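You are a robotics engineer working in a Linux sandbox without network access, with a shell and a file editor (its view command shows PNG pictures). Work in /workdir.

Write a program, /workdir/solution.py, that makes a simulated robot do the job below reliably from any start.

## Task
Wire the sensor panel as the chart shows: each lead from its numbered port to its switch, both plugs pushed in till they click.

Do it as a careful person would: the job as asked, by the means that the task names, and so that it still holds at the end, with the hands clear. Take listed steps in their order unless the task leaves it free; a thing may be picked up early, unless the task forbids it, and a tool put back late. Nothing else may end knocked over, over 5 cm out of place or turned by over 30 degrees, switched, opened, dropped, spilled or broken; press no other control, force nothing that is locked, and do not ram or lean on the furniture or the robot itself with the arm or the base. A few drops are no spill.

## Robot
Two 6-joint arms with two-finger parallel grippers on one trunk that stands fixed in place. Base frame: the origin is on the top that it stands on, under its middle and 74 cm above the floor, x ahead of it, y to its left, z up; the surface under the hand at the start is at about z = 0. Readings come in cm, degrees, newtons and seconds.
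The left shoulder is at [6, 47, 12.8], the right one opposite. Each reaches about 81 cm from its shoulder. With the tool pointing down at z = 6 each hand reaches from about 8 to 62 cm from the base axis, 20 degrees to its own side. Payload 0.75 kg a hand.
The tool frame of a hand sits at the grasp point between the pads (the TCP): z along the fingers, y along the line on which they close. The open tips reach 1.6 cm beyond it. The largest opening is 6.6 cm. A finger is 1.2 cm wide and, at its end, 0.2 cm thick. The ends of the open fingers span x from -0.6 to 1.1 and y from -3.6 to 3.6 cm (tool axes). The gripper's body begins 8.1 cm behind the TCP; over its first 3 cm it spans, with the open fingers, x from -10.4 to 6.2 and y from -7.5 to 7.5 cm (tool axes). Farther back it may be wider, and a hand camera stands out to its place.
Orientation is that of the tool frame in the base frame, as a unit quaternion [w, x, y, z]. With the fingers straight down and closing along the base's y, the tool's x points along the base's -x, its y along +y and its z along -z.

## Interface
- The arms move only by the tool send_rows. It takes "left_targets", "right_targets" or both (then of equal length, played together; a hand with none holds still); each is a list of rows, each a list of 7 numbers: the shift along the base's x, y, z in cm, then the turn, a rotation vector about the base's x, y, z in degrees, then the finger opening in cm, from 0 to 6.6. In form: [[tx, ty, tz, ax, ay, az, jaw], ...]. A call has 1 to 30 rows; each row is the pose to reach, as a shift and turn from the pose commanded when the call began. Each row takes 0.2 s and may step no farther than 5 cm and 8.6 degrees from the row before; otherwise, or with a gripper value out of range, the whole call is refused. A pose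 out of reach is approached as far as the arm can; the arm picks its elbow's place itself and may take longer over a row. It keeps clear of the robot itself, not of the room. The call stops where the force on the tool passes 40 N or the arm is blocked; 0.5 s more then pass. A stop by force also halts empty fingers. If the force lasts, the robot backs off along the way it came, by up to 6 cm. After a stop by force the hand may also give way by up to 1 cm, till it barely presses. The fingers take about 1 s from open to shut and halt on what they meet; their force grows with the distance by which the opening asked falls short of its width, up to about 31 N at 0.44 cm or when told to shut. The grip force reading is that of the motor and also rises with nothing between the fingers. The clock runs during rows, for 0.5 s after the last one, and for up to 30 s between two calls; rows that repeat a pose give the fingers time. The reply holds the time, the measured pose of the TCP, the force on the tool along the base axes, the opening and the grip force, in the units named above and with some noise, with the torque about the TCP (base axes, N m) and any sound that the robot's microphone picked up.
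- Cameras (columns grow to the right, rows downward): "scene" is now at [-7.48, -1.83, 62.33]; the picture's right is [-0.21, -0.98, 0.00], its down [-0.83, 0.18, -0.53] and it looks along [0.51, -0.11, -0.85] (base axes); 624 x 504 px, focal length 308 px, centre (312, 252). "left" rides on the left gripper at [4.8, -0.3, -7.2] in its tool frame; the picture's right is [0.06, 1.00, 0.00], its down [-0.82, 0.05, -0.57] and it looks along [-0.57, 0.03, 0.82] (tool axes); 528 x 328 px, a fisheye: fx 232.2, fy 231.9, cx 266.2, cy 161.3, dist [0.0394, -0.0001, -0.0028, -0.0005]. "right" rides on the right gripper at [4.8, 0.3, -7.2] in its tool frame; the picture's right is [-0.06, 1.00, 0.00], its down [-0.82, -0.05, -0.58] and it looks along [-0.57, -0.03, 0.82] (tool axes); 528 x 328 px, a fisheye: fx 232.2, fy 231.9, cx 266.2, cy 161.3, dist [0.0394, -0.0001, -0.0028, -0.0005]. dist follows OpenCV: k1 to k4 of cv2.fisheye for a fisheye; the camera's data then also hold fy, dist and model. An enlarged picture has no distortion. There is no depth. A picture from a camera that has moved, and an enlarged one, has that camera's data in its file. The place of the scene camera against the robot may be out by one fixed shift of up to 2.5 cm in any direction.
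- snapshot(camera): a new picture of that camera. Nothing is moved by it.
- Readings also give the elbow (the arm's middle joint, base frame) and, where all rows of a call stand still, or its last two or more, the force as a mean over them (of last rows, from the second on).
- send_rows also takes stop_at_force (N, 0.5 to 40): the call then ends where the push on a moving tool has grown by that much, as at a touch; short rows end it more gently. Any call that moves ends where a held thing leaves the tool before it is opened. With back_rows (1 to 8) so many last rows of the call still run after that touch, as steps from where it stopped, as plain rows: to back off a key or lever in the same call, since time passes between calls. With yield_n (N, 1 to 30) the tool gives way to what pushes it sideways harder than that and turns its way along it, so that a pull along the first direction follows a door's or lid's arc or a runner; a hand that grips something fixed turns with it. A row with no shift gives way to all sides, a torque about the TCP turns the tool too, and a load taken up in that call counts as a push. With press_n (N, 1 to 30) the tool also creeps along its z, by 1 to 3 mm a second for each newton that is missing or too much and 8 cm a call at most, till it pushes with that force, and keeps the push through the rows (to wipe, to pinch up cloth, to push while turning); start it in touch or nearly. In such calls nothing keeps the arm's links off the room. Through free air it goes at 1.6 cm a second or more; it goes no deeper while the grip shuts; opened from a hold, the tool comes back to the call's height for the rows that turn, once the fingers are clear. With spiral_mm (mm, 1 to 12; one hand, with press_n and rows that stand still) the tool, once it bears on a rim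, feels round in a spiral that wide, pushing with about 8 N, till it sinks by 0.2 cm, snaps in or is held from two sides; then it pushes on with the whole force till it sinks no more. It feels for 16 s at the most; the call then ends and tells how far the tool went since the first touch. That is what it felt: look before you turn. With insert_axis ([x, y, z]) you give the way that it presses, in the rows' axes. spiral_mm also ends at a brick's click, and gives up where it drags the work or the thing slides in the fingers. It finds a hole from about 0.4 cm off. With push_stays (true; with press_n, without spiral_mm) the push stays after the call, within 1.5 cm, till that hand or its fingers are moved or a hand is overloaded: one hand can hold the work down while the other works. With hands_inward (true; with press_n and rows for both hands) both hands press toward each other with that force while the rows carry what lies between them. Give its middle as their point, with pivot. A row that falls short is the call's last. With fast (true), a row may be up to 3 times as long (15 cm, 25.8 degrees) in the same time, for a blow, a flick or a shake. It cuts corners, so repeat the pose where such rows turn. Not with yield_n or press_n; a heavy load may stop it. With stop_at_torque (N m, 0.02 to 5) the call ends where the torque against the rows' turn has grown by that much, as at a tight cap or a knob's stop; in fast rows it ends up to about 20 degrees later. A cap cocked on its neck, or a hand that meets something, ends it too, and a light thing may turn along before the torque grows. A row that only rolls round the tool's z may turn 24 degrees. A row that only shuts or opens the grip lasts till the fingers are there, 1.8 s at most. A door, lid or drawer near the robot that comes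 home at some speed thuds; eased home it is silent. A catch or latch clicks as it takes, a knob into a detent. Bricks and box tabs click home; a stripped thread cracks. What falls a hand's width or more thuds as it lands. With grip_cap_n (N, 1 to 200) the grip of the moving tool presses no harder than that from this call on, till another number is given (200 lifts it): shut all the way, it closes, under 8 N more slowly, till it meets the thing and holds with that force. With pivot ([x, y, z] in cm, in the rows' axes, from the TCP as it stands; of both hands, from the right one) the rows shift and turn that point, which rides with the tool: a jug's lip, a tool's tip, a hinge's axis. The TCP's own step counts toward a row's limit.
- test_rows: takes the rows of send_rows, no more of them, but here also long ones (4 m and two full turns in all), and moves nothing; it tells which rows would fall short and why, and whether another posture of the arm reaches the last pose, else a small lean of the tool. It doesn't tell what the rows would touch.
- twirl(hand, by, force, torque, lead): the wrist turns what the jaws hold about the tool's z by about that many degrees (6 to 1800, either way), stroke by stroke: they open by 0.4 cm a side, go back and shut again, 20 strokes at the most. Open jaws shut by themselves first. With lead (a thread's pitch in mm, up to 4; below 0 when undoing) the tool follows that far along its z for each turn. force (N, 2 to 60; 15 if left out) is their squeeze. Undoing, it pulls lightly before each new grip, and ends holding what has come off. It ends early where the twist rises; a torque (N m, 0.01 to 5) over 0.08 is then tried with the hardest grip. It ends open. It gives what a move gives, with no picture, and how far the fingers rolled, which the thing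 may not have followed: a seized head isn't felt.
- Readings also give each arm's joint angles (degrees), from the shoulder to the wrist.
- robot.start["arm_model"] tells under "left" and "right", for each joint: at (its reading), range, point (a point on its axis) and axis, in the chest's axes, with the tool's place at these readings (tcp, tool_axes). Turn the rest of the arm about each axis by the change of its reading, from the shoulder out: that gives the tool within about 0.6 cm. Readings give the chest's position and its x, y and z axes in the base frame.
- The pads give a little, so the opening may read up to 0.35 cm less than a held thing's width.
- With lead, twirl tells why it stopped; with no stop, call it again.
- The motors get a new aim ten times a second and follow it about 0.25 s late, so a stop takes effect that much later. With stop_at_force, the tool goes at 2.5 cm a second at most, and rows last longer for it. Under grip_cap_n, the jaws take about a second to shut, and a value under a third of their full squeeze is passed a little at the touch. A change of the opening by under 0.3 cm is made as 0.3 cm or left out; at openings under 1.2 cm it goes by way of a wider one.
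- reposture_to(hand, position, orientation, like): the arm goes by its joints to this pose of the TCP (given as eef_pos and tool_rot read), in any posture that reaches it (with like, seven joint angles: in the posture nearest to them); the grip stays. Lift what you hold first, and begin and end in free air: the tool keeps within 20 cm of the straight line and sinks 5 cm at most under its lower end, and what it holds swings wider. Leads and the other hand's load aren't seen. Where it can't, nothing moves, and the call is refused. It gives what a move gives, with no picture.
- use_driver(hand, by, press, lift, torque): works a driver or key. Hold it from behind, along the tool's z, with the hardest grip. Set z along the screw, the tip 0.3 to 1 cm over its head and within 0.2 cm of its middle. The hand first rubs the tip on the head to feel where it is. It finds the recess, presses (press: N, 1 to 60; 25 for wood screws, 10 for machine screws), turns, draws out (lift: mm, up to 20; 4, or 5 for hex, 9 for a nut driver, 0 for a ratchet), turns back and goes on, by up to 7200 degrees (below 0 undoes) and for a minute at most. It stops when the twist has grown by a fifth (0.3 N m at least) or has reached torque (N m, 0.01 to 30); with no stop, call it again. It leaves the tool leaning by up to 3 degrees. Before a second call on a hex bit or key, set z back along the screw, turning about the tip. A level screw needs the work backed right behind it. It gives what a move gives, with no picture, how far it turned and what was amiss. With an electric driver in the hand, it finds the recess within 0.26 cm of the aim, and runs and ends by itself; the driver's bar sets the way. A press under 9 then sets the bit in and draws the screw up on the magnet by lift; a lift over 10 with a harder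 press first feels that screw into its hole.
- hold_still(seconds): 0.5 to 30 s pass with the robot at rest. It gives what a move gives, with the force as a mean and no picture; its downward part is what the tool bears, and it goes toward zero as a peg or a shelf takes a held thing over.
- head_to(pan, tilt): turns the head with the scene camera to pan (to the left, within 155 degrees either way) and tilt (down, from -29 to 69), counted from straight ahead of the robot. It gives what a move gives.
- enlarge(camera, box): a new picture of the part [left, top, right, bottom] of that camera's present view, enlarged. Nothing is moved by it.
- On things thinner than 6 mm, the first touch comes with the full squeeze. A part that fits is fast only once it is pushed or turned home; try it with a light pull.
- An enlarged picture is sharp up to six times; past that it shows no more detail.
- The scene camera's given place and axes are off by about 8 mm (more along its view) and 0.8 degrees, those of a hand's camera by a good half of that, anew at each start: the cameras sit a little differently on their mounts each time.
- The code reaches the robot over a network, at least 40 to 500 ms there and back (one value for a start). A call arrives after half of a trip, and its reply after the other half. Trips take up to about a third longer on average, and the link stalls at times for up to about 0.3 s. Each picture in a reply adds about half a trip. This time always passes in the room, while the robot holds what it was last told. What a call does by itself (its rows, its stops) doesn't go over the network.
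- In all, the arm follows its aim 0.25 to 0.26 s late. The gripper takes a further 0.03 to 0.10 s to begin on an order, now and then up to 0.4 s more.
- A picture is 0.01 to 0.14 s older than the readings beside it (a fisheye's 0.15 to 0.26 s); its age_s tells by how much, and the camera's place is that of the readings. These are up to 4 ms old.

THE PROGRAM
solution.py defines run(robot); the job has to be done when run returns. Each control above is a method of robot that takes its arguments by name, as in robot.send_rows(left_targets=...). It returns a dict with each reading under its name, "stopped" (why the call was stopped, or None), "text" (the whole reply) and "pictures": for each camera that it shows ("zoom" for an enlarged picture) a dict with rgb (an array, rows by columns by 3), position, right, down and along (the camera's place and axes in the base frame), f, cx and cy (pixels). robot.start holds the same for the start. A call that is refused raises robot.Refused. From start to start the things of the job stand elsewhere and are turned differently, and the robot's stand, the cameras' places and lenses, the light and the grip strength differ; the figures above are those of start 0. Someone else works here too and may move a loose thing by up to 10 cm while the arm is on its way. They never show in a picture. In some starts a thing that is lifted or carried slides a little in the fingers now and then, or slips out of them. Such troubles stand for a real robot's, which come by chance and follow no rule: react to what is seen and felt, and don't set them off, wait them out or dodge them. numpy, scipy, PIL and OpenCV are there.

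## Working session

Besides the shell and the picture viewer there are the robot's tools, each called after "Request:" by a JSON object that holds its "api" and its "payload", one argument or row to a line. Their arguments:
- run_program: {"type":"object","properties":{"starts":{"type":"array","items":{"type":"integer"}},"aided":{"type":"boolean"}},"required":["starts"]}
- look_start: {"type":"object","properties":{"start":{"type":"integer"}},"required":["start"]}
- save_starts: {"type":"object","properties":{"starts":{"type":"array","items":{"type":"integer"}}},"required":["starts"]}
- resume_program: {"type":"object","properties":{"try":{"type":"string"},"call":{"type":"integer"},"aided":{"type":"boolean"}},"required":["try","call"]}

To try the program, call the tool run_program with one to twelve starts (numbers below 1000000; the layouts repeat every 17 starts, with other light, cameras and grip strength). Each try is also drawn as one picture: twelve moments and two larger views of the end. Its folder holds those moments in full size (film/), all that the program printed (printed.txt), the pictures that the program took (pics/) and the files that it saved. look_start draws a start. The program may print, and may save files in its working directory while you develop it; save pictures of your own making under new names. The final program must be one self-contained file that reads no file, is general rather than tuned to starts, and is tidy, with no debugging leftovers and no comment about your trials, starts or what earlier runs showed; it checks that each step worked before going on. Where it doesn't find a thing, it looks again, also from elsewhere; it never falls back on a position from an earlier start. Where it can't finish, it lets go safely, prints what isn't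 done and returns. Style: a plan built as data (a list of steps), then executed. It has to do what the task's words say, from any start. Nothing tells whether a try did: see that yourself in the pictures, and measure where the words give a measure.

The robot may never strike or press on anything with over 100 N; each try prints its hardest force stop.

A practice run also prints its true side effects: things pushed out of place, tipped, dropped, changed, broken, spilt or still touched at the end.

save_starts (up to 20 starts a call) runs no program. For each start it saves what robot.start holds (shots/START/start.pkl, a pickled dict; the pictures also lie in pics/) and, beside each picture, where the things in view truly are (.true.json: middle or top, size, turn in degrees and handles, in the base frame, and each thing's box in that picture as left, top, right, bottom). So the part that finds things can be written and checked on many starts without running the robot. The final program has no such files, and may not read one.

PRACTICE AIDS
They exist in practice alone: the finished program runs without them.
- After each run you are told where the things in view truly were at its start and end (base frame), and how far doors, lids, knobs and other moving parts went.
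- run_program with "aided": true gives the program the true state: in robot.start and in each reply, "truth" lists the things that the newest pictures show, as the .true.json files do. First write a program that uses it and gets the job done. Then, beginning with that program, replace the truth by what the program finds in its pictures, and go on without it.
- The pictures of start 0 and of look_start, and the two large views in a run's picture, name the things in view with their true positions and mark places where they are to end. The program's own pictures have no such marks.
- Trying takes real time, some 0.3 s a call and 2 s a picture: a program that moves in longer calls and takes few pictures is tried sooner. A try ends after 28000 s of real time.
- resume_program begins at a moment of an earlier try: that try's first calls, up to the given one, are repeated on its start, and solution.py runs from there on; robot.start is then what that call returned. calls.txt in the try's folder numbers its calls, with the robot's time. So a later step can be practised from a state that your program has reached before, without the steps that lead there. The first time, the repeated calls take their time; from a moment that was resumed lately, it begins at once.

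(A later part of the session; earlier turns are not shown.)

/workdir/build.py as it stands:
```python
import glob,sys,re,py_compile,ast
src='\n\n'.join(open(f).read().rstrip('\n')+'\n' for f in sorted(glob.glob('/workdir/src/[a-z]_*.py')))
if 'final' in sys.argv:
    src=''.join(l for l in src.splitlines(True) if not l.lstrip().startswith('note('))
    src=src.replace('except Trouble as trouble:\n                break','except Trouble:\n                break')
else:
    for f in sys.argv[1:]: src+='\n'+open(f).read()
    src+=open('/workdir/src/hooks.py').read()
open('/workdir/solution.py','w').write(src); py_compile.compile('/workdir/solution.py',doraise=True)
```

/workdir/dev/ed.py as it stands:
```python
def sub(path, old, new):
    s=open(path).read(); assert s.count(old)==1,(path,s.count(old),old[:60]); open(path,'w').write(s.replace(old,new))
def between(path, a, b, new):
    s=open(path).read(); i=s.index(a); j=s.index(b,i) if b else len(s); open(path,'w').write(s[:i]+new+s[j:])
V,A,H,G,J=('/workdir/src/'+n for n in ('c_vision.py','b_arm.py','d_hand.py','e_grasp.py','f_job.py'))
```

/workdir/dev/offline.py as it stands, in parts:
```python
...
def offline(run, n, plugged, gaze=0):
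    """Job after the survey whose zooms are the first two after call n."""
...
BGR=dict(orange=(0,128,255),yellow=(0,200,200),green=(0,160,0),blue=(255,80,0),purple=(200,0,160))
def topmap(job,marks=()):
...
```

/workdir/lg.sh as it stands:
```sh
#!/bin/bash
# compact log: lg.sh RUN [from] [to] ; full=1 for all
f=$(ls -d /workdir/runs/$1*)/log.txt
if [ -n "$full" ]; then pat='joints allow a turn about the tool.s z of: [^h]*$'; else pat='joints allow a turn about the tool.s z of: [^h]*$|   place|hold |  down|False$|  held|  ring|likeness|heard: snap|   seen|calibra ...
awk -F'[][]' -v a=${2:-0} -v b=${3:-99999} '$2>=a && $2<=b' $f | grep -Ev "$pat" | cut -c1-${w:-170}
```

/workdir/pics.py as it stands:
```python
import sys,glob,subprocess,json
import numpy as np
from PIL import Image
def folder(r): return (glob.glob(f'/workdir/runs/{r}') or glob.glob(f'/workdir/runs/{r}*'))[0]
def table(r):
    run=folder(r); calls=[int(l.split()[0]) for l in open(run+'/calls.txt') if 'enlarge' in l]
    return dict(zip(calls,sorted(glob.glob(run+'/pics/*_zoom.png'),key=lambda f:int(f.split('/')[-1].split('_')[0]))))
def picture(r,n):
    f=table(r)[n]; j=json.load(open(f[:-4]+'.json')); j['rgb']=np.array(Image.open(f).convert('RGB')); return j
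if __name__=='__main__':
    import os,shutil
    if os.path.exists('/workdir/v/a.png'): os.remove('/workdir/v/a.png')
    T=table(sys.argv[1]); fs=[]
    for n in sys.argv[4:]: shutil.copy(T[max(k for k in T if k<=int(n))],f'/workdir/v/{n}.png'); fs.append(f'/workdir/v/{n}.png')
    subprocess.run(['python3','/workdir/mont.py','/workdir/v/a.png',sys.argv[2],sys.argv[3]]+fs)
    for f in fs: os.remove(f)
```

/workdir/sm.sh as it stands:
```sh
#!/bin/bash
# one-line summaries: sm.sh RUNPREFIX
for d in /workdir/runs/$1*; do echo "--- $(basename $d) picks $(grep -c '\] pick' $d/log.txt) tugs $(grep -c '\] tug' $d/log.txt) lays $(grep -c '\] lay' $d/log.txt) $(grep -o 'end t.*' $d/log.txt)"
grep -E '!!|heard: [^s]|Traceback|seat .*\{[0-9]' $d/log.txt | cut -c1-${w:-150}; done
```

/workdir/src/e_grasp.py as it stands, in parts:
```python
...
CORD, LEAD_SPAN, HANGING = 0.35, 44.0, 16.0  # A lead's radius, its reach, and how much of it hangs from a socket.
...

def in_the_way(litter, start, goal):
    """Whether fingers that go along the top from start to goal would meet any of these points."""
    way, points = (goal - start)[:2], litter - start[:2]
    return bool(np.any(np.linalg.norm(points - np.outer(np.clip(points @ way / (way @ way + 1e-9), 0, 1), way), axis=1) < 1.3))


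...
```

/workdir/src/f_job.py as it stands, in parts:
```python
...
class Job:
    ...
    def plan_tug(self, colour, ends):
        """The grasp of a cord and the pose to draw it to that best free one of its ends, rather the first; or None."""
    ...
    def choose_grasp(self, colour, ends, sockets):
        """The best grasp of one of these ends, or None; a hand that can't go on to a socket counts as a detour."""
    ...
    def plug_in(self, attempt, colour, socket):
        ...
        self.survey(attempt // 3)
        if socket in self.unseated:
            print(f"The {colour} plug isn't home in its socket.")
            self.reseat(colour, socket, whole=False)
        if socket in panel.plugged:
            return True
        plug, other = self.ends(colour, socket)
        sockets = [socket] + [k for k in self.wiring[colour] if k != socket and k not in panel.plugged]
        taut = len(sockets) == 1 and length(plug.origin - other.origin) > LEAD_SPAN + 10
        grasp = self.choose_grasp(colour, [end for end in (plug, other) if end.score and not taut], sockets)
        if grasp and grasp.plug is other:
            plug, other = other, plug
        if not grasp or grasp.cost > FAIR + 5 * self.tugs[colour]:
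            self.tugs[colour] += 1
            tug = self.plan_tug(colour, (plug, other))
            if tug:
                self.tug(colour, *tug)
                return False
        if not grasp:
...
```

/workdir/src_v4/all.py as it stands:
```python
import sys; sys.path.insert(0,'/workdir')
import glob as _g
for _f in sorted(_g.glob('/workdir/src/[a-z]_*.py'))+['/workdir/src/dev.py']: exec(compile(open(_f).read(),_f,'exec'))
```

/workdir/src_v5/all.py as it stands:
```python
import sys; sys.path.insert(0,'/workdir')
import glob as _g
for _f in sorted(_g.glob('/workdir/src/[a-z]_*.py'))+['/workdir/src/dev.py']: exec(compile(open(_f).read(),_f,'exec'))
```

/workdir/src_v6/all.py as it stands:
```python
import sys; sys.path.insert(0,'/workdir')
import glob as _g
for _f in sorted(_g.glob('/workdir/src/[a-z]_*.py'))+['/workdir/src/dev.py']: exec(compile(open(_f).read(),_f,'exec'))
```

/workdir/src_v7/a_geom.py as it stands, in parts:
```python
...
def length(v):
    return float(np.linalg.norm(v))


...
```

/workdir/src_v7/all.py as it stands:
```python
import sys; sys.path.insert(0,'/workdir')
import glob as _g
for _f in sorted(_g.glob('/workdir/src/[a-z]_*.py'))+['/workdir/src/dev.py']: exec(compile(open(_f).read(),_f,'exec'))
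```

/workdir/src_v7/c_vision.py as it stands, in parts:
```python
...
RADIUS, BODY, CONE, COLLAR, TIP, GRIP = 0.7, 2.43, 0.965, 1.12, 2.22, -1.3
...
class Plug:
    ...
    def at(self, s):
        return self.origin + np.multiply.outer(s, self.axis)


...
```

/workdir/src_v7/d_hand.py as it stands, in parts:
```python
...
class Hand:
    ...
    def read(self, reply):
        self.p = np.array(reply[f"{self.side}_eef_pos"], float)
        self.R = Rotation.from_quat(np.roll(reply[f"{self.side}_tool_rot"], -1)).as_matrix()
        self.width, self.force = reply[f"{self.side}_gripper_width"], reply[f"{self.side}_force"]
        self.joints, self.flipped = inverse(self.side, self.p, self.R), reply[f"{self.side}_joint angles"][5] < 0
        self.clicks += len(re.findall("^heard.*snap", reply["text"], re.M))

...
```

```bash
cd /workdir && grep -n -E '^(66[4-9]|670) ' runs/046_start93/calls.txt; cat > /tmp/t2.py <<'E'
exec(open('/workdir/dev/offline.py').read())
P={0:'yellow',1:'orange',2:'orange',3:'green',5:'purple',6:'blue',7:'green',8:'blue',9:'purple'}
job=offline('046_start93',664,P)
ends=job.ends('yellow',4); print([e.origin for e in ends], length(ends[0].origin-ends[1].origin))
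t=job.plan_tug('yellow',ends); print(t and (t[0].plug.origin,t[0].hand.side,t[0].cost,t[1][0]))
a=topmap(job,[t[0].plug.at(GRIP),t[1][0]] if t else [])
del P[0]
job=offline('046_start93',715,P)
ends=job.ends('yellow',4); print([e.origin for e in ends])
t=job.plan_tug('yellow',ends); print(t and (t[0].plug.origin,t[0].hand.side,t[0].cost,t[1][0]))
for e in ends:
    g=job.choose_grasp('yellow',[e],[0,4]); print(e.origin,g and (g.hand.side,g.skew,g.lean,g.roll,g.cost))
b=topmap(job,[t[0].plug.at(GRIP),t[1][0]] if t else [])
cv2.imwrite('/workdir/v/a.png',np.vstack([a,b]))
E
python3 /tmp/t2.py
```

```text
664:664 928.4 s send_rows
665:665 928.5 s enlarge
666:666 928.7 s enlarge
667:667 928.9 s enlarge
668:668 929.5 s enlarge
669:669 930.2 s enlarge
670:670 930.9 s enlarge
[array([-3.31, -6.85,  0.7 ]), array([38.25, 16.21,  5.  ])] 47.71871224776889
(array([7.4, 2.5, 0.7]), 'left', 0.48999999999999994, array([23.22, 15.17,  2.62]))
[array([ 25.23, -32.21,   0.7 ]), array([4.8 , 4.97, 0.7 ])]
(array([ 16.81, -29.92,   0.7 ]), 'right', np.float64(1.0182201566878386e-05), array([ 10.87, -24.9 ,   2.64]))
[ 25.23 -32.21   0.7 ] ('right', 0, 22, 0, 9.36)
[4.8  4.97 0.7 ] ('left', -10, 22, -8, np.float64(4.4914139963760125))
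```

View /workdir/v/a.png

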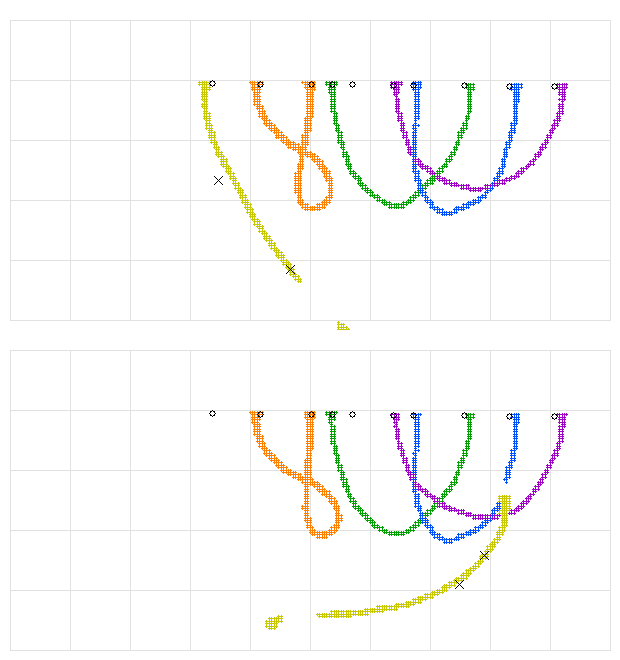

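```bash
cd /workdir && cat > /tmp/e.py <<'E'
exec(open('dev/ed.py').read())
sub(J,'''        taut = len(sockets) == 1 and length(plug.origin - other.origin) > LEAD_SPAN + 10
        grasp = self.choose_grasp(colour, [end for end in (plug, other) if end.score and not taut], sockets)
''','''        behind_mast = len(sockets) == 1 and in_the_way(np.zeros((1, 2)), plug.at(GRIP), other.origin, 6.5)
        grasp = self.choose_grasp(colour, [end for end in (plug, other) if end.score and not behind_mast], sockets)
''')
sub(G,'''def in_the_way(litter, start, goal):
    """Whether fingers that go along the top from start to goal would meet any of these points."""''','''def in_the_way(litter, start, goal, room=1.3):
    """Whether any of these points lies close to the straight way along the top from start to goal."""''')
sub(G,"axis=1) < 1.3))","axis=1) < room))")
E
python3 /tmp/e.py && python3 build.py
```

```text
(no output)
```

Request:
{"api": "run_program", "payload": {
  "starts": [91,93,95,96,97,98,99,104,105,106,107,108],
  "aided": true
}}

```text
start 91: the program ran to its end; ended at 848 s after 602 calls; force stops 0; side effects: none; picture: runs/047_start91/film.png
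truly, at the start (base frame, cm): orange lead middle [28.6, 17.6, 0.4]; orange plug middle [33.1, 41.7, 0.7], turned -7.0 degrees; orange plug middle [22.8, -6.2, 0.8], turned 167.0 degrees; green lead middle [34.5, 1.6, 0.3]; green plug middle [33.7, 26.1, 0.7], turned 179.0 degrees; green plug middle [35.7, -22.9, 0.7], turned 6.0 degrees; yellow lead middle [12.4, 11.5, 0.3]; yellow plug middle [14.1, 36.0, 0.7], turned -1.0 degrees; yellow plug middle [10.5, -12.9, 0.7], turned 172.0 degrees; purple lead middle [25.5, 8.2, 0.3]; purple plug middle [26.1, 32.4, 0.7], turned -1.0 degrees; purple plug middle [26.3, -16.2, 0.7], turned 174.0 degrees; blue lead middle [16.1, 3.9, 0.3]; blue plug middle [18.7, 28.3, 0.7], turned 171.0 degrees; blue plug middle [13.8, -20.5, 0.7], turned -2.0 degrees; wiring chart middle [59.7, 13.1, 17.3], turned -100.0 degrees
truly, at the end (base frame, cm): orange lead middle [25.1, 22.8, 2.5]; orange plug middle [37.8, 27.1, 5.0], turned 89.0 degrees; orange plug middle [37.8, 18.5, 5.0], turned -92.0 degrees; green lead middle [26.2, 5.1, 2.3]; green plug middle [37.8, 15.1, 5.0], turned 84.0 degrees; green plug middle [37.8, -7.0, 5.0], turned 91.0 degrees; yellow lead middle [26.5, 23.6, 3.2]; yellow plug middle [37.8, 35.0, 5.0], turned -89.0 degrees; yellow plug middle [37.8, 11.7, 5.0], turned -92.0 degrees; purple lead middle [26.8, -8.8, 2.2]; purple plug middle [37.8, 4.9, 5.0], turned -90.0 degrees; purple plug middle [37.8, -22.0, 5.0], turned -84.0 degrees; blue lead middle [25.2, -6.3, 2.6]; blue plug middle [37.8, 1.5, 5.0], turned -90.0 degrees; blue plug middle [37.8, -14.5, 5.0], turned -91.0 degrees
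plug_in: stopped in row 7 (left hand): the held thing left the tool; the commanded pose is now the measured one
plug_in: the orange plug isn't where it was
All leads are plugged in as the chart shows.

start 93: the program ran to its end; ended at 848 s after 579 calls; force stops 0; side effects: none; picture: runs/047_start93/film.png
truly, at the start (base frame, cm): orange lead middle [23.3, 1.2, 0.3]; orange plug middle [22.8, 25.6, 0.7], turned 4.0 degrees; orange plug middle [23.6, -23.3, 0.7], turned 177.0 degrees; green lead middle [33.7, -16.2, 0.3]; green plug middle [35.9, 8.2, 0.7], turned 174.0 degrees; green plug middle [31.8, -40.6, 0.7], turned -1.0 degrees; yellow lead middle [14.8, -7.0, 0.3]; yellow plug middle [13.8, 17.5, 0.7], turned 6.0 degrees; yellow plug middle [15.6, -31.5, 0.7], turned 179.0 degrees; purple lead middle [35.0, -4.0, 0.4]; purple plug middle [34.3, 20.3, 0.7], turned -2.0 degrees; purple plug middle [34.6, -28.2, 0.7], turned 170.0 degrees; blue lead middle [28.5, -5.4, 0.3]; blue plug middle [28.6, 19.0, 0.7], turned 177.0 degrees; blue plug middle [28.7, -29.9, 0.7], turned 4.0 degrees; wiring chart middle [62.2, -18.1, 17.3], turned -93.0 degrees
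truly, at the end (base frame, cm): orange lead middle [25.2, 4.2, 2.4]; orange plug middle [37.8, 7.0, 5.0], turned -84.0 degrees; orange plug middle [37.8, -1.5, 5.0], turned -91.0 degrees; green lead middle [26.0, -17.0, 2.2]; green plug middle [37.8, -27.0, 5.0], turned -90.0 degrees; green plug middle [37.8, -4.9, 5.0], turned 90.0 degrees; yellow lead middle [31.5, -0.8, 4.5]; yellow plug middle [37.8, 15.0, 5.0], turned -89.0 degrees; yellow plug middle [37.8, -8.3, 5.0], turned -89.0 degrees; purple lead middle [27.2, -30.2, 3.5]; purple plug middle [37.7, -15.1, 5.0], turned -90.0 degrees; purple plug middle [37.7, -42.0, 5.0], turned -90.0 degrees; blue lead middle [25.0, -27.1, 2.8]; blue plug middle [37.8, -34.5, 4.9], turned 80.0 degrees; blue plug middle [37.7, -18.5, 5.0], turned 90.0 degrees
plug_in: stopped in row 3 (left hand): the held thing left the tool; the commanded pose is now the measured one
plug_in: the green plug has turned in the fingers
All leads are plugged in as the chart shows.

start 95: the program ran to its end; ended at 1008 s after 622 calls; force stops 0; side effects: none; picture: runs/047_start95/film.png
truly, at the start (base frame, cm): orange lead middle [27.7, 6.6, 0.3]; orange plug middle [27.7, 31.1, 0.7], turned 3.0 degrees; orange plug middle [27.5, -17.9, 0.7], turned 176.0 degrees; green lead middle [41.1, -1.9, 0.3]; green plug middle [43.6, 22.5, 0.7], turned 171.0 degrees; green plug middle [38.8, -26.3, 0.7], turned -2.0 degrees; yellow lead middle [18.5, 3.4, 0.3]; yellow plug middle [17.1, 27.8, 0.7], turned 7.0 degrees; yellow plug middle [19.7, -21.1, 0.7], turned 180.0 degrees; purple lead middle [31.5, -1.1, 0.3]; purple plug middle [32.6, 23.3, 0.7], turned 1.0 degrees; purple plug middle [30.1, -25.6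, 0.7], turned 174.0 degrees; blue lead middle [23.0, -10.6, 0.3]; blue plug middle [24.4, 13.9, 0.7], turned 174.0 degrees; blue plug middle [21.9, -35.1, 0.7], turned 1.0 degrees; wiring chart middle [62.6, -7.9, 17.3], turned -92.0 degrees
truly, at the end (base frame, cm): orange lead middle [30.6, 11.8, 2.8]; orange plug middle [42.8, 17.0, 5.0], turned 88.0 degrees; orange plug middle [42.8, 8.5, 5.0], turned 91.0 degrees; green lead middle [30.9, -6.5, 2.2]; green plug middle [42.8, 5.1, 5.0], turned -90.0 degrees; green plug middle [42.8, -17.0, 4.9], turned 93.0 degrees; yellow lead middle [30.9, 12.7, 2.6]; yellow plug middle [42.8, 25.0, 5.0], turned -87.0 degrees; yellow plug middle [42.8, 1.7, 5.0], turned -89.0 degrees; purple lead middle [31.5, -19.2, 3.0]; purple plug middle [42.8, -5.1, 5.0], turned -90.0 degrees; purple plug middle [42.7, -32.0, 5.0], turned -96.0 degrees; blue lead middle [30.1, -17.0, 3.0]; blue plug middle [42.8, -8.5, 5.0], turned -90.0 degrees; blue plug middle [42.8, -24.5, 4.9], turned -97.0 degrees
plug_in: another lead lies across the yellow plug
plug_in: another lead lies across the yellow plug
plug_in: another lead came up with the yellow plug
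plug_in: the fingers didn't close on the yellow plug alone
All leads are plugged in as the chart shows.

start 96: the program ran to its end; ended at 846 s after 609 calls; force stops 1, the hardest at 40 N; side effects: none; picture: runs/047_start96/film.png
truly, at the start (base frame, cm): orange lead middle [30.3, 7.3, 0.6]; orange plug middle [30.9, 31.6, 0.7], turned 176.0 degrees; orange plug middle [36.0, -16.0, 0.7], turned 26.0 degrees; green lead middle [37.1, -10.1, 0.4]; green plug middle [37.4, 14.4, 0.7], turned 176.0 degrees; green plug middle [36.5, -34.6, 0.8], turned -10.0 degrees; yellow lead middle [22.3, 1.1, 0.3]; yellow plug middle [25.6, 25.3, 0.7], turned -5.0 degrees; yellow plug middle [18.7, -23.2, 0.7], turned 168.0 degrees; purple lead middle [35.5, -19.7, 0.3]; purple plug middle [32.2, 4.5, 0.7], turned 12.0 degrees; purple plug middle [39.3, -43.9, 0.7], turned -175.0 degrees; blue lead middle [26.3, -16.3, 0.3]; blue plug middle [24.0, 8.1, 0.7], turned -177.0 degrees; blue plug middle [29.3, -40.6, 0.7], turned 10.0 degrees; wiring chart middle [65.9, -9.8, 17.3], turned -86.0 degrees
truly, at the end (base frame, cm): orange lead middle [30.0, 8.2, 2.5]; orange plug middle [42.8, 12.0, 5.0], turned 84.0 degrees; orange plug middle [42.8, 3.5, 5.0], turned -89.0 degrees; green lead middle [30.9, -10.5, 2.1]; green plug middle [42.8, -22.0, 4.9], turned 87.0 degrees; green plug middle [42.8, 0.1, 5.0], turned 90.0 degrees; yellow lead middle [30.7, 8.5, 3.3]; yellow plug middle [42.8, 20.0, 5.0], turned -91.0 degrees; yellow plug middle [42.8, -3.3, 4.9], turned -91.0 degrees; purple lead middle [31.6, -24.1, 2.6]; purple plug middle [42.8, -10.1, 5.0], turned -90.0 degrees; purple plug middle [42.8, -37.0, 5.0], turned 90.0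 degrees; blue lead middle [30.7, -21.4, 2.6]; blue plug middle [42.8, -13.5, 5.0], turned 87.0 degrees; blue plug middle [42.8, -29.5, 4.9], turned 138.0 degrees
plug_in: another lead lies across the blue plug
plug_in: stopped in row 7 (left hand): the force on the tool passed its limit at 40 N (the readings are from after the stop); the commanded pose is now the measured one
All leads are plugged in as the chart shows.

start 97: the program ran to its end; ended at 997 s after 633 calls; force stops 0; side effects: none; picture: runs/047_start97/film.png
truly, at the start (base frame, cm): orange lead middle [40.1, 12.2, 0.4]; orange plug middle [39.5, 36.4, 0.7], turned -5.0 degrees; orange plug middle [42.0, -12.1, 0.7], turned 175.0 degrees; green lead middle [39.6, 3.5, 0.3]; green plug middle [42.9, 27.6, 0.7], turned 167.0 degrees; green plug middle [38.2, -20.9, 0.7], turned -3.0 degrees; yellow lead middle [18.3, -4.6, 0.3]; yellow plug middle [19.4, 19.8, 0.7], turned 1.0 degrees; yellow plug middle [17.1, -29.1, 0.7], turned 174.0 degrees; purple lead middle [31.6, 10.9, 0.3]; purple plug middle [30.5, 35.4, 0.7], turned 6.0 degrees; purple plug middle [32.6, -13.6, 0.7], turned 179.0 degrees; blue lead middle [27.3, -12.5, 0.3]; blue plug middle [25.4, 12.0, 0.7], turned -179.0 degrees; blue plug middle [29.5, -36.9, 0.7], turned 8.0 degrees; wiring chart middle [66.3, -9.1, 17.3], turned -98.0 degrees
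truly, at the end (base frame, cm): orange lead middle [30.0, 13.3, 2.6]; orange plug middle [42.8, 17.0, 5.0], turned -92.0 degrees; orange plug middle [42.8, 8.5, 5.0], turned -91.0 degrees; green lead middle [30.9, -5.7, 2.3]; green plug middle [42.8, 5.1, 5.0], turned -90.0 degrees; green plug middle [42.8, -17.0, 5.0], turned 93.0 degrees; yellow lead middle [37.8, 16.2, 5.1]; yellow plug middle [42.8, 25.0, 4.9], turned -89.0 degrees; yellow plug middle [42.8, 1.7, 5.0], turned -93.0 degrees; purple lead middle [39.0, -22.0, 4.4]; purple plug middle [42.8, -5.1, 5.1], turned -104.0 degrees; purple plug middle [42.8, -32.0, 5.0], turned -90.0 degrees; blue lead middle [30.2, -16.6, 2.7]; blue plug middle [42.8, -8.5, 5.0], turned -90.0 degrees; blue plug middle [42.8, -24.5, 5.0], turned -94.0 degrees
The purple plug isn't home in its socket.
All leads are plugged in as the chart shows.

start 98: the program ran to its end; ended at 693 s after 527 calls; force stops 0; side effects: none; picture: runs/047_start98/film.png
truly, at the start (base frame, cm): orange lead middle [40.4, 13.8, 0.3]; orange plug middle [39.9, 38.4, 0.7], turned 5.0 degrees; orange plug middle [40.0, -10.6, 0.7], turned 176.0 degrees; green lead middle [39.3, 3.9, 0.4]; green plug middle [37.9, 28.1, 0.7], turned -2.0 degrees; green plug middle [42.8, -20.3, 0.7], turned -177.0 degrees; yellow lead middle [21.8, 9.6, 0.3]; yellow plug middle [22.8, 34.1, 0.7], turned 1.0 degrees; yellow plug middle [20.7, -14.9, 0.7], turned 174.0 degrees; purple lead middle [31.4, -6.0, 0.3]; purple plug middle [31.3, 18.5, 0.7], turned 3.0 degrees; purple plug middle [31.3, -30.5, 0.7], turned 176.0 degrees; blue lead middle [26.0, -4.5, 0.3]; blue plug middle [26.3, 20.0, 0.7], turned 176.0 degrees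; blue plug middle [26.0, -29.0, 0.7], turned 3.0 degrees; wiring chart middle [67.9, 0.3, 17.3], turned -86.0 degrees
truly, at the end (base frame, cm): orange lead middle [30.6, 11.9, 2.8]; orange plug middle [42.8, 17.0, 5.0], turned 90.0 degrees; orange plug middle [42.8, 8.5, 5.0], turned -89.0 degrees; green lead middle [30.9, -5.1, 2.4]; green plug middle [42.8, 5.1, 5.0], turned 89.0 degrees; green plug middle [42.8, -17.0, 5.0], turned -90.0 degrees; yellow lead middle [30.8, 13.6, 2.8]; yellow plug middle [42.8, 25.0, 5.0], turned -89.0 degrees; yellow plug middle [42.8, 1.7, 5.0], turned -91.0 degrees; purple lead middle [35.8, -18.9, 4.1]; purple plug middle [42.8, -5.2, 5.0], turned -88.0 degrees; purple plug middle [42.8, -31.9, 5.0], turned -94.0 degrees; blue lead middle [38.6, -20.8, 3.0]; blue plug middle [42.8, -8.5, 5.0], turned 89.0 degrees; blue plug middle [42.8, -24.5, 5.0], turned 94.0 degrees
All leads are plugged in as the chart shows.

start 99: the program ran to its end; ended at 831 s after 593 calls; force stops 0; side effects: none; picture: runs/047_start99/film.png
truly, at the start (base frame, cm): orange lead middle [19.8, 1.3, 0.3]; orange plug middle [19.6, 25.8, 0.7], turned 4.0 degrees; orange plug middle [19.8, -23.2, 0.7], turned 177.0 degrees; green lead middle [29.7, -13.4, 0.4]; green plug middle [27.8, 10.9, 0.7], turned 180.0 degrees; green plug middle [31.8, -37.7, 0.7], turned 6.0 degrees; yellow lead middle [8.6, -10.0, 0.3]; yellow plug middle [6.0, 14.3, 0.7], turned 9.0 degrees; yellow plug middle [11.0, -34.4, 0.7], turned -178.0 degrees; purple lead middle [29.7, 1.5, 0.3]; purple plug middle [29.9, 26.0, 0.7], turned 2.0 degrees; purple plug middle [28.9, -22.9, 0.7], turned 175.0 degrees; blue lead middle [15.8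, -7.0, 0.3]; blue plug middle [15.1, 17.5, 0.7], turned 178.0 degrees; blue plug middle [16.8, -31.5, 0.7], turned 5.0 degrees; wiring chart middle [55.9, -0.5, 17.3], turned -78.0 degrees
truly, at the end (base frame, cm): orange lead middle [20.3, 10.0, 2.5]; orange plug middle [32.8, 12.0, 5.0], turned -91.0 degrees; orange plug middle [32.8, 3.5, 5.0], turned -90.0 degrees; green lead middle [21.0, -11.1, 2.2]; green plug middle [32.8, 0.1, 5.0], turned -90.0 degrees; green plug middle [32.8, -22.0, 5.0], turned -96.0 degrees; yellow lead middle [21.0, 9.4, 2.9]; yellow plug middle [32.8, 20.0, 5.0], turned 91.0 degrees; yellow plug middle [32.8, -3.2, 5.0], turned -90.0 degrees; purple lead middle [21.9, -24.8, 2.5]; purple plug middle [32.8, -10.1, 5.0], turned -90.0 degrees; purple plug middle [32.8, -37.0, 5.0], turned -95.0 degrees; blue lead middle [20.3, -21.4, 2.6]; blue plug middle [32.8, -13.5, 5.0], turned -90.0 degrees; blue plug middle [32.8, -29.5, 5.0], turned 92.0 degrees
All leads are plugged in as the chart shows.

start 104: the program ran to its end; ended at 920 s after 546 calls; force stops 0; side effects: none; picture: runs/047_start104/film.png
truly, at the start (base frame, cm): orange lead middle [26.6, 5.9, 0.5]; orange plug middle [31.9, 29.5, 0.7], turned -5.0 degrees; orange plug middle [14.4, -14.1, 1.1], turned 118.0 degrees; green lead middle [33.6, -15.2, 0.3]; green plug middle [32.7, 9.2, 0.7], turned 179.0 degrees; green plug middle [34.8, -39.7, 0.7], turned 6.0 degrees; yellow lead middle [14.9, -1.7, 0.3]; yellow plug middle [19.0, 22.5, 0.7], turned -6.0 degrees; yellow plug middle [10.6, -25.8, 0.7], turned 166.0 degrees; purple lead middle [23.7, -5.1, 0.4]; purple plug middle [23.9, 19.3, 0.7], turned 3.0 degrees; purple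 plug middle [24.6, -29.5, 0.7], turned -177.0 degrees; blue lead middle [24.3, -19.2, 0.3]; blue plug middle [19.2, 4.7, 0.7], turned -171.0 degrees; blue plug middle [29.4, -43.2, 0.7], turned 14.0 degrees; wiring chart middle [60.3, -8.0, 17.3], turned -80.0 degrees
truly, at the end (base frame, cm): orange lead middle [27.3, -1.4, 2.9]; orange plug middle [37.8, 7.0, 5.0], turned -96.0 degrees; orange plug middle [37.8, -1.5, 5.0], turned -90.0 degrees; green lead middle [25.8, -15.6, 2.3]; green plug middle [37.8, -27.0, 5.0], turned 90.0 degrees; green plug middle [37.8, -4.9, 5.0], turned 90.0 degrees; yellow lead middle [26.5, 4.9, 3.0]; yellow plug middle [37.8, 15.0, 5.0], turned -80.0 degrees; yellow plug middle [37.8, -8.3, 5.1], turned 91.0 degrees; purple lead middle [26.5, -28.8, 2.9]; purple plug middle [37.7, -42.0, 5.0], turned -20.0 degrees; purple plug middle [37.8, -15.1, 5.0], turned 90.0 degrees; blue lead middle [25.2, -25.8, 2.5]; blue plug middle [37.7, -34.5, 5.0], turned -83.0 degrees; blue plug middle [37.8, -18.5, 5.0], turned 69.0 degrees
plug_in: the yellow plug isn't where it was
plug_in: the yellow plug has moved
All leads are plugged in as the chart shows.

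start 105: the program ran to its end; ended at 949 s after 700 calls; force stops 0; side effects: none; picture: runs/047_start105/film.png
truly, at the start (base frame, cm): orange lead middle [29.3, 13.3, 0.5]; orange plug middle [27.5, 37.3, 0.7], turned 175.0 degrees; orange plug middle [37.8, -9.3, 0.7], turned 27.0 degrees; green lead middle [34.6, 4.9, 0.3]; green plug middle [37.8, 29.1, 0.7], turned 7.0 degrees; green plug middle [27.7, -18.5, 0.7], turned 157.0 degrees; yellow lead middle [12.9, 3.9, 0.3]; yellow plug middle [13.8, 28.4, 0.7], turned 1.0 degrees; yellow plug middle [11.8, -20.5, 0.7], turned 174.0 degrees; purple lead middle [27.7, -11.1, 0.7]; purple plug middle [27.4, 11.1, 1.2], turned -23.0 degrees; purple plug middle [37.4, -33.0, 0.7], turned -159.0 degrees; blue lead middle [23.7, 8.6, 0.3]; blue plug middle [20.9, 32.7, 0.7], turned 19.0 degrees; blue plug middle [21.2, -15.6, 0.7], turned 165.0 degrees; wiring chart middle [57.6, 5.1, 17.3], turned -88.0 degrees
truly, at the end (base frame, cm): orange lead middle [28.5, 10.6, 2.7]; orange plug middle [37.8, 17.0, 5.0], turned 89.0 degrees; orange plug middle [37.8, 8.5, 5.0], turned 90.0 degrees; green lead middle [25.9, -5.5, 2.3]; green plug middle [37.8, 5.1, 5.0], turned -85.0 degrees; green plug middle [37.8, -17.0, 5.0], turned 96.0 degrees; yellow lead middle [30.7, 11.7, 4.2]; yellow plug middle [37.8, 25.0, 5.0], turned 88.0 degrees; yellow plug middle [37.8, 1.7, 5.0], turned -91.0 degrees; purple lead middle [26.7, -18.4, 2.3]; purple plug middle [37.8, -5.1, 5.0], turned 86.0 degrees; purple plug middle [37.8, -32.0, 5.0], turned 91.0 degrees; blue lead middle [25.4, -18.3, 3.1]; blue plug middle [37.8, -8.5, 5.0], turned -89.0 degrees; blue plug middle [37.8, -24.5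, 5.1], turned 82.0 degrees
plug_in: another lead lies across the orange plug
plug_in: another lead lies across the yellow plug
plug_in: the yellow plug isn't where it was
plug_in: the yellow plug is out of reach
All leads are plugged in as the chart shows.

start 106: the program ran to its end; ended at 999 s after 732 calls; force stops 0; side effects: none; picture: runs/047_start106/film.png
truly, at the start (base frame, cm): orange lead middle [40.6, 2.3, 0.3]; orange plug middle [40.0, 26.8, 0.7], turned 3.0 degrees; orange plug middle [41.1, -22.2, 0.7], turned 178.0 degrees; green lead middle [39.9, -11.1, 0.4]; green plug middle [43.2, 13.2, 0.7], turned 173.0 degrees; green plug middle [37.1, -35.4, 0.7], turned 0.0 degrees; yellow lead middle [23.3, 9.8, 0.3]; yellow plug middle [24.1, 34.3, 0.7], turned 2.0 degrees; yellow plug middle [22.4, -14.7, 0.7], turned 175.0 degrees; purple lead middle [31.0, -4.3, 0.3]; purple plug middle [33.0, 20.1, 0.7], turned -1.0 degrees; purple plug middle [28.8, -28.7, 0.7], turned 172.0 degrees; blue lead middle [21.4, 0.9, 0.3]; blue plug middle [22.7, 25.3, 0.7], turned 174.0 degrees; blue plug middle [20.3, -23.6, 0.7], turned 1.0 degrees; wiring chart middle [67.4, -7.3, 17.3], turned -89.0 degrees
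truly, at the end (base frame, cm): orange lead middle [30.6, 13.0, 3.2]; orange plug middle [42.8, 8.5, 5.0], turned 90.0 degrees; orange plug middle [42.8, 17.0, 5.0], turned 103.0 degrees; green lead middle [30.9, -5.9, 2.2]; green plug middle [42.8, 5.1, 4.9], turned -89.0 degrees; green plug middle [42.8, -17.0, 5.0], turned 92.0 degrees; yellow lead middle [30.8, 13.8, 2.6]; yellow plug middle [42.8, 1.7, 5.0], turned 90.0 degrees; yellow plug middle [42.8, 25.0, 5.0], turned -101.0 degrees; purple lead middle [32.0, -19.2, 2.9]; purple plug middle [42.8, -5.1, 5.0], turned -89.0 degrees; purple plug middle [42.8, -32.0, 5.0], turned 93.0 degrees; blue lead middle [30.1, -17.1, 3.0]; blue plug middle [42.8, -8.5, 5.0], turned -89.0 degrees; blue plug middle [42.8, -24.5, 4.9], turned -174.0 degrees
plug_in: another lead came up with the purple plug
plug_in: the purple plug isn't where it was
plug_in: the fingers didn't close on the yellow plug alone
All leads are plugged in as the chart shows.

start 107: the program ran to its end; ended at 757 s after 521 calls; force stops 0; side effects: none; picture: runs/047_start107/film.png
truly, at the start (base frame, cm): orange lead middle [26.0, 15.2, 0.3]; orange plug middle [23.8, 39.6, 0.7], turned 9.0 degrees; orange plug middle [27.8, -9.2, 0.7], turned -179.0 degrees; green lead middle [36.7, 2.9, 0.4]; green plug middle [35.2, 27.0, 0.7], turned 171.0 degrees; green plug middle [38.6, -21.2, 0.7], turned -2.0 degrees; yellow lead middle [19.8, 14.9, 0.3]; yellow plug middle [17.5, 39.3, 0.7], turned 9.0 degrees; yellow plug middle [21.9, -9.5, 0.7], turned -178.0 degrees; purple lead middle [33.9, -5.6, 0.3]; purple plug middle [40.1, 18.0, 0.7], turned -14.0 degrees; purple plug middle [30.8, -29.8, 0.7],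 turned 174.0 degrees; blue lead middle [25.1, -0.6, 0.5]; blue plug middle [27.3, 23.8, 0.8], turned -179.0 degrees; blue plug middle [23.7, -25.1, 0.7], turned 1.0 degrees; wiring chart middle [65.8, 6.0, 17.3], turned -103.0 degrees
truly, at the end (base frame, cm): orange lead middle [30.0, 18.9, 2.7]; orange plug middle [42.8, 22.0, 5.0], turned -91.0 degrees; orange plug middle [42.7, 13.6, 5.0], turned -91.0 degrees; green lead middle [30.9, -0.4, 2.3]; green plug middle [42.8, 10.1, 5.0], turned 85.0 degrees; green plug middle [42.8, -12.0, 4.9], turned -96.0 degrees; yellow lead middle [31.5, 20.7, 3.3]; yellow plug middle [42.8, 30.0, 4.9], turned 90.0 degrees; yellow plug middle [42.8, 6.8, 5.0], turned -59.0 degrees; purple lead middle [31.5, -13.6, 2.6]; purple plug middle [42.8, -0.1, 5.0], turned -90.0 degrees; purple plug middle [42.8, -27.0, 5.0], turned -92.0 degrees; blue lead middle [30.3, -12.0, 2.8]; blue plug middle [42.8, -3.5, 5.0], turned 91.0 degrees; blue plug middle [42.8, -19.5, 5.0], turned 90.0 degrees
plug_in: the fingers didn't close on the blue plug alone
All leads are plugged in as the chart shows.

start 108: the program ran to its end; ended at 696 s after 503 calls; force stops 0; side effects: none; picture: runs/047_start108/film.png
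truly, at the start (base frame, cm): orange lead middle [28.6, 17.6, 0.4]; orange plug middle [33.1, 41.7, 0.7], turned -7.0 degrees; orange plug middle [22.8, -6.2, 0.8], turned 167.0 degrees; green lead middle [34.5, 1.6, 0.3]; green plug middle [33.7, 26.1, 0.7], turned 179.0 degrees; green plug middle [35.7, -22.9, 0.7], turned 6.0 degrees; yellow lead middle [12.4, 11.5, 0.3]; yellow plug middle [14.1, 36.0, 0.7], turned -1.0 degrees; yellow plug middle [10.5, -12.9, 0.7], turned 172.0 degrees; purple lead middle [25.5, 8.2, 0.3]; purple plug middle [26.1, 32.4, 0.7], turned -1.0 degrees; purple plug middle [26.3, -16.2, 0.7], turned 174.0 degrees; blue lead middle [16.1, 3.9, 0.3]; blue plug middle [18.7, 28.3, 0.7], turned 171.0 degrees; blue plug middle [13.8, -20.5, 0.7], turned -2.0 degrees; wiring chart middle [59.7, 13.1, 17.3], turned -100.0 degrees
truly, at the end (base frame, cm): orange lead middle [25.0, 23.5, 2.6]; orange plug middle [37.8, 18.5, 5.0], turned 90.0 degrees; orange plug middle [37.8, 27.0, 5.0], turned -91.0 degrees; green lead middle [25.9, 4.7, 2.3]; green plug middle [37.8, -7.0, 5.0], turned 89.0 degrees; green plug middle [37.8, 15.1, 5.0], turned 90.0 degrees; yellow lead middle [25.9, 24.2, 3.3]; yellow plug middle [37.8, 35.0, 5.0], turned -94.0 degrees; yellow plug middle [37.8, 11.7, 5.0], turned -90.0 degrees; purple lead middle [26.4, -8.6, 2.7]; purple plug middle [37.8, 4.9, 5.0], turned -90.0 degrees; purple plug middle [37.8, -22.0, 5.0], turned -94.0 degrees; blue lead middle [25.2, -6.4, 2.8]; blue plug middle [37.8, 1.5, 5.0], turned -92.0 degrees; blue plug middle [37.8, -14.5, 5.0], turned -87.0 degrees
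All leads are plugged in as the chart shows.
```

```bash
cd /workdir && cp -r src src_v8 && python3 build.py final && wc solution.py && (python3 -m pyflakes solution.py || true) && awk '{ if (length($0)>130) print length($0)": "NR }' solution.py | tr '\n' ' '; grep -n -i -E 'note|truth|open\(|trial|start [0-9]|debug|\.start' solution.py; cat src/hooks.py; cat > /tmp/unused.py <<'E'
import ast,re,collections
s=open('/workdir/solution.py').read(); t=ast.parse(s)
names=collections.Counter(re.findall(r'\w+',s))
for n in ast.walk(t):
    if isinstance(n,(ast.FunctionDef,ast.ClassDef)) and names[n.name]<2: print('unused def',n.name)
    if isinstance(n,ast.FunctionDef):
        st={x.id for x in ast.walk(n) if isinstance(x,ast.Name) and isinstance(x.ctx,ast.Store)}|{a.arg for a in n.args.args}
        ld={x.id for x in ast.walk(n) if isinstance(x,ast.Name) and isinstance(x.ctx,ast.Load)}
        if st-ld-{'_','self'}: print(n.name,st-ld-{'_','self'})
    if isinstance(n,ast.Attribute) and isinstance(n.ctx,ast.Store) and names[n.attr]<2: print('attr',n.attr)
for n in t.body:
    if isinstance(n,ast.Assign):
        for x in ast.walk(n):
            if isinstance(x,ast.Name) and isinstance(x.ctx,ast.Store) and names[x.id]<2: print('global',x.id)
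    if isinstance(n,(ast.Import,ast.ImportFrom)):
        for a in n.names:
            if names[a.asname or a.name]<2: print('import',a.name)
E
python3 /tmp/unused.py
```

```text
 1706 10916 86472 solution.py
132: 149 135: 150 146: 214 152: 437 136: 649 133: 793 133: 799 143: 887 138: 962 132: 1212 134: 1264 135: 1268 132: 1384 132: 1389 134: 1441 132: 1447 704:        self.read(robot.start)
707:        self.lens = robot.start["pictures"][side]
1068:        self.scene_shift, self.scene_gains = np.zeros(3), View(robot.start["pictures"]["scene"]).gains()

# dev hooks
np.set_printoptions(precision=2, suppress=True, linewidth=250)
STATE = dict(n=0, t=0, truth=None)
def note(*a):
    with open('log.txt', 'a') as f: print(f"[{STATE['n']}]", *[round(float(x), 2) if isinstance(x, (float, np.floating)) else x for x in a], file=f)
class Spy:
    def __init__(s, robot): s.r = robot; s.start = robot.start; s.Refused = robot.Refused
    def __getattr__(s, k):
        f = getattr(s.r, k)
        def call(**kw):
            r = f(**kw); STATE['n'] += 1; STATE['t'] = r.get('t', STATE['t']); STATE['truth'] = r.get('truth') or STATE['truth']
            ex = [l for l in r['text'].split('\n') if 'joints allow' not in l and not l.startswith(('left_', 'right_', 't:', 'chest', 'head ', 'stops so far', 'every row'))]
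            if k in ('send_rows', 'test_rows') and ex: note('   **', ex)
            return r
        return call
_run = run
def run(robot):
    import traceback
    try: _run(Spy(robot))
    except Exception: note(traceback.format_exc()); raise
    finally: note('end t', STATE['t'])
unused def run
python3.13: No module named pyflakes
```

```bash
cd /workdir && ./sm.sh 047 | cut -c1-140; ./lg.sh 047_start96 | grep -B12 -A6 'passed its limit' | grep -v push | cut -c1-150 | head -50
```

```text
--- 047_start104 picks 13 tugs 1 lays 1 end t 914.2
[475] !! the yellow plug isn't where it was
[489] !! the yellow plug has moved
--- 047_start105 picks 14 tugs 4 lays 0 end t 945.9
[83] !! another lead lies across the orange plug
[504] !! another lead lies across the yellow plug
[552] !! the yellow plug isn't where it was
[589] !! the yellow plug is out of reach
--- 047_start106 picks 13 tugs 5 lays 0 end t 996.6
[305] !! another lead came up with the purple plug
[354] !! the purple plug isn't where it was
[539] !! the fingers didn't close on the yellow plug alone
--- 047_start107 picks 12 tugs 0 lays 1 end t 751.3
[351] !! the fingers didn't close on the blue plug alone
--- 047_start108 picks 10 tugs 1 lays 0 end t 693.5
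--- 047_start91 picks 12 tugs 2 lays 0 end t 845.3
[79] !! stopped in row 7 (left hand): the held thing left the tool; the commanded pose is now the measured one
[218] !! the orange plug isn't where it was
--- 047_start93 picks 13 tugs 1 lays 2 end t 845.1
[66] !! stopped in row 3 (left hand): the held thing left the tool; the commanded pose is now the measured one
[203] !! the green plug has turned in the fingers
--- 047_start95 picks 14 tugs 2 lays 0 end t 1003.0
[452] !! another lead lies across the yellow plug
[469] !! another lead lies across the yellow plug
[535] !! another lead came up with the yellow plug
[564] !! the fingers didn't close on the yellow plug alone
--- 047_start96 picks 13 tugs 2 lays 1 end t 843.0
[390] !! another lead lies across the blue plug
[485] !! stopped in row 7 (left hand): the force on the tool passed its limit at 40 N (the readings are from after the stop); the commanded 
--- 047_start97 picks 13 tugs 2 lays 2 end t 993.1
[373]   seat 1:-0.07(-0.03) 2:-0.06(-0.01) 3:-0.08(0.00) 5:0.04(0.12) 6:-0.09(0.00) 7:-0.06(0.00) 8:-0.08(0.01) 9:-0.09(-0.01) {5}
[422]   seat 1:-0.06(-0.02) 2:-0.05(-0.00) 3:-0.08(-0.00) 4:-0.04(0.00) 5:0.04(0.12) 6:-0.09(-0.00) 7:-0.07(-0.01) 8:-0.07(0.01) 9:-0.08(-0.
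[451]   seat 1:-0.06(-0.02) 2:-0.06(-0.00) 3:-0.08(0.00) 4:-0.05(-0.01) 5:0.04(0.13) 6:-0.09(0.00) 7:-0.06(-0.00) 8:-0.06(0.02) 9:-0.22(-0.1
[579]   seat 0:0.01(0.00) 1:-0.05(-0.01) 2:-0.06(-0.01) 3:-0.09(-0.01) 4:-0.05(-0.01) 5:0.04(0.12) 6:-0.11(-0.02) 7:-0.07(-0.01) 8:-0.09(-0.
[585]   seat 0:0.03(0.03) 1:-0.05(-0.01) 2:-0.06(-0.01) 3:-0.08(-0.00) 4:-0.05(-0.01) 5:0.03(0.12) 6:-0.11(-0.01) 7:-0.07(-0.01) 8:-0.08(0.0
[591]   seat 0:0.03(0.02) 1:-0.06(-0.02) 2:-0.06(-0.01) 3:-0.09(-0.01) 4:-0.05(-0.01) 5:0.03(0.12) 6:-0.11(-0.01) 7:-0.09(-0.03) 8:-0.09(0.0
[602]    ** ['heard: pop']
--- 047_start98 picks 10 tugs 1 lays 0 end t 690.6
--- 047_start99 picks 10 tugs 3 lays 0 end t 827.7
[430] survey {'y': [(-5, -7, -168, 1.0), (20, 26, 97, 0.98)], 'b': [(17, -8, 31, 1.0)]}
[431] pick blue right 0 28 0 0.0 gap 27.1
[440]    shut 1.28 [ 0.03 -0.05  0.02]
[442] insert blue 6 right 0
[446]    socket [ 0.05  0.16 -0.23] 6 0.96
[463] == plug_in yellow 0 0
[469]   seat 1:-0.18(-0.00) 2:-0.11(0.00) 3:-0.08(0.00) 5:-0.05(0.01) 6:-0.05(0.00) 7:-0.04(-0.01) 8:-0.00(-0.01) 9:-0.06(0.04) set()
[469] survey {'y': [(-5, -7, -168, 1.0), (20, 26, 97, 0.98)]}
[470] pick yellow left 0 28 8 0.8 gap 23.7
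[479]    shut 1.3 [-0.08  0.01 -0.02]
[481] insert yellow 0 left 0
[485]    ** ['stopped in row 7 (left hand): the force on the tool passed its limit at 40 N (the readings are from after the stop); the commanded pose 
[485] !! stopped in row 7 (left hand): the force on the tool passed its limit at 40 N (the readings are from after the stop); the commanded pose is no
[494] == plug_in yellow 0 1
[499]   seat 1:-0.18(0.00) 2:-0.11(0.00) 3:-0.09(-0.00) 5:-0.05(0.02) 6:-0.05(0.00) 7:-0.05(-0.01) 8:0.02(0.01) 9:-0.06(0.04) set()
[499] survey {'y': [(3, -35, -133, 1.0), (23, -6, -48, 0.95)]}
[500] pick yellow left 0 28 0 1.5 gap 20.8
[509]    shut 1.3 [-0.23  0.04 -0.07]
[511] insert yellow 0 left 0
```

```bash
cd /workdir && cat > /tmp/st.py <<'E'
import glob,re,numpy as np
for f in sorted(glob.glob('/workdir/runs/04[23467]_*/log.txt')):
    L=open(f).read().split('\n'); prev={}; acts=[]
    for i,l in enumerate(L):
        if re.search(r'\] (pick|tug|lay|insert|!!)',l): acts.append(re.sub(r'\s+',' ',l)[:60])
        if '] survey {' in l:
            sv=eval(l[l.index('{'):])
            for c,e in sv.items():
                if len(e)==2 and min(p[0] for p in e)<4 and c in prev and min(p[0] for p in prev[c])>min(p[0] for p in e)+3:
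                    print(f.split('/')[-2],c,[p[:2] for p in prev[c]],'->',[p[:2] for p in e],'|',' ; '.join(acts))
            prev.update(sv); acts=[]
E
python3 /tmp/st.py
```

```text
042_start51 y [(6, -29), (16, 16)] -> [(14, 16), (-10, -22)] | [114] pick orange left 0 28 0 1.2 gap 14.8 ; [125] insert orange 1 left 0
042_start52 y [(8, 29), (16, -19)] -> [(3, 28), (17, -18)] | [147] pick purple left -20 28 -8 5.0 gap 7.2 ; [159] insert purple 5 left 0
042_start54 y [(11, -19), (11, 28)] -> [(1, 25), (11, -20)] | [292] pick blue right 20 28 -8 2.6 gap 24.1 ; [303] insert blue 8 right 0
042_start58 y [(7, 19), (9, -27)] -> [(3, 21), (9, -25)] | [379] pick blue right 0 28 0 0.0 gap 17.9 ; [390] insert blue 8 right 0
042_start59 y [(9, -28), (14, 18)] -> [(15, 18), (-10, -20)] | [88] pick purple right 20 28 -8 2.6 gap 23.2 ; [99] insert purple 9 right 0
042_start62 y [(19, -23), (25, 24)] -> [(-6, -12), (20, 27)] | [36] pick green right -20 35 -8 2.9 gap 7.0 ; [48] insert green 7 right 0
043_start68 y [(9, -16), (11, 17)] -> [(2, -8), (12, 19)] | [200] pick orange left 0 28 0 3.2 gap 18.3 ; [211] insert orange 2 left 0
043_start69 y [(15, 30), (16, -17)] -> [(-6, -10), (17, 30)] | [190] pick purple right 0 28 0 0.5 gap 23.4 ; [201] insert purple 9 right 0
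044_start81 y [(21, -15), (21, 31)] -> [(22, 31), (-1, -8)] | [328] pick blue right 0 28 0 4.9 gap 15.2 ; [340] insert blue 8 right 0
044_start85 y [(12, 17), (7, -29)] -> [(7, -32), (-11, 10)] | [119] pick orange left -10 28 0 2.6 gap 16.5 ; [130] insert orange 1 left 0
046_start88 y [(7, 31), (6, -16)] -> [(0, -34), (4, 14)] | [119] pick orange right -10 22 8 5.4 gap 30.9 ; [131] insert orange 2 right 16
047_start108 y [(9, -12), (13, 35)] -> [(2, -11), (13, 34)] | [329] pick blue right 10 28 -8 1.4 gap 25.8 ; [340] insert blue 8 right 0
047_start96 y [(12, -21), (24, 25)] -> [(-3, -6), (20, 25)] | [217] pick orange left 0 28 0 0.0 gap 15.9 ; [228] insert orange 1 left 0
```

```bash
cd /workdir && cat > /tmp/t3.py <<'E'
exec(open('/workdir/dev/offline.py').read())
rows=[]
for run,n in (('042_start62',36),('043_start69',190),('042_start51',114),('042_start59',88),('044_start81',328),('047_start96',217),('044_start85',119)):
    L=open(pics.folder(run)+'/log.txt').read().split('\n')
    marks=[int(l[1:l.index(']')]) for l in L if '== plug_in' in l]
    T=pics.table(run); ims=[]
    for m in (max(k for k in marks if k<n), min(k for k in marks if k>n)):
        job=offline(run,m,{})
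        im=np.full((400,620,3),255,np.uint8); im[:330]=topmap(job)
        P=lambda p:(int(310-6*p[1]),int(320-6*p[0]))
        for c,pts in job.cords.items():
            for p in pts: cv2.circle(im,P(p),1,BGR[c],-1)
        cv2.circle(im,P((0,0)),30,(0,0,0)); cv2.putText(im,f'{run} {m}',(5,15),0,0.5,(0,0,0)); ims.append(cv2.resize(im[20:],None,fx=0.7,fy=0.7,interpolation=cv2.INTER_AREA))
    rows.append(np.hstack(ims))
rows.append(255+0*rows[0])
cv2.imwrite('/workdir/v/a.png',np.hstack([np.vstack(rows[:4]),np.vstack(rows[4:])]))
E
python3 /tmp/t3.py
```

```text
(no output)
```

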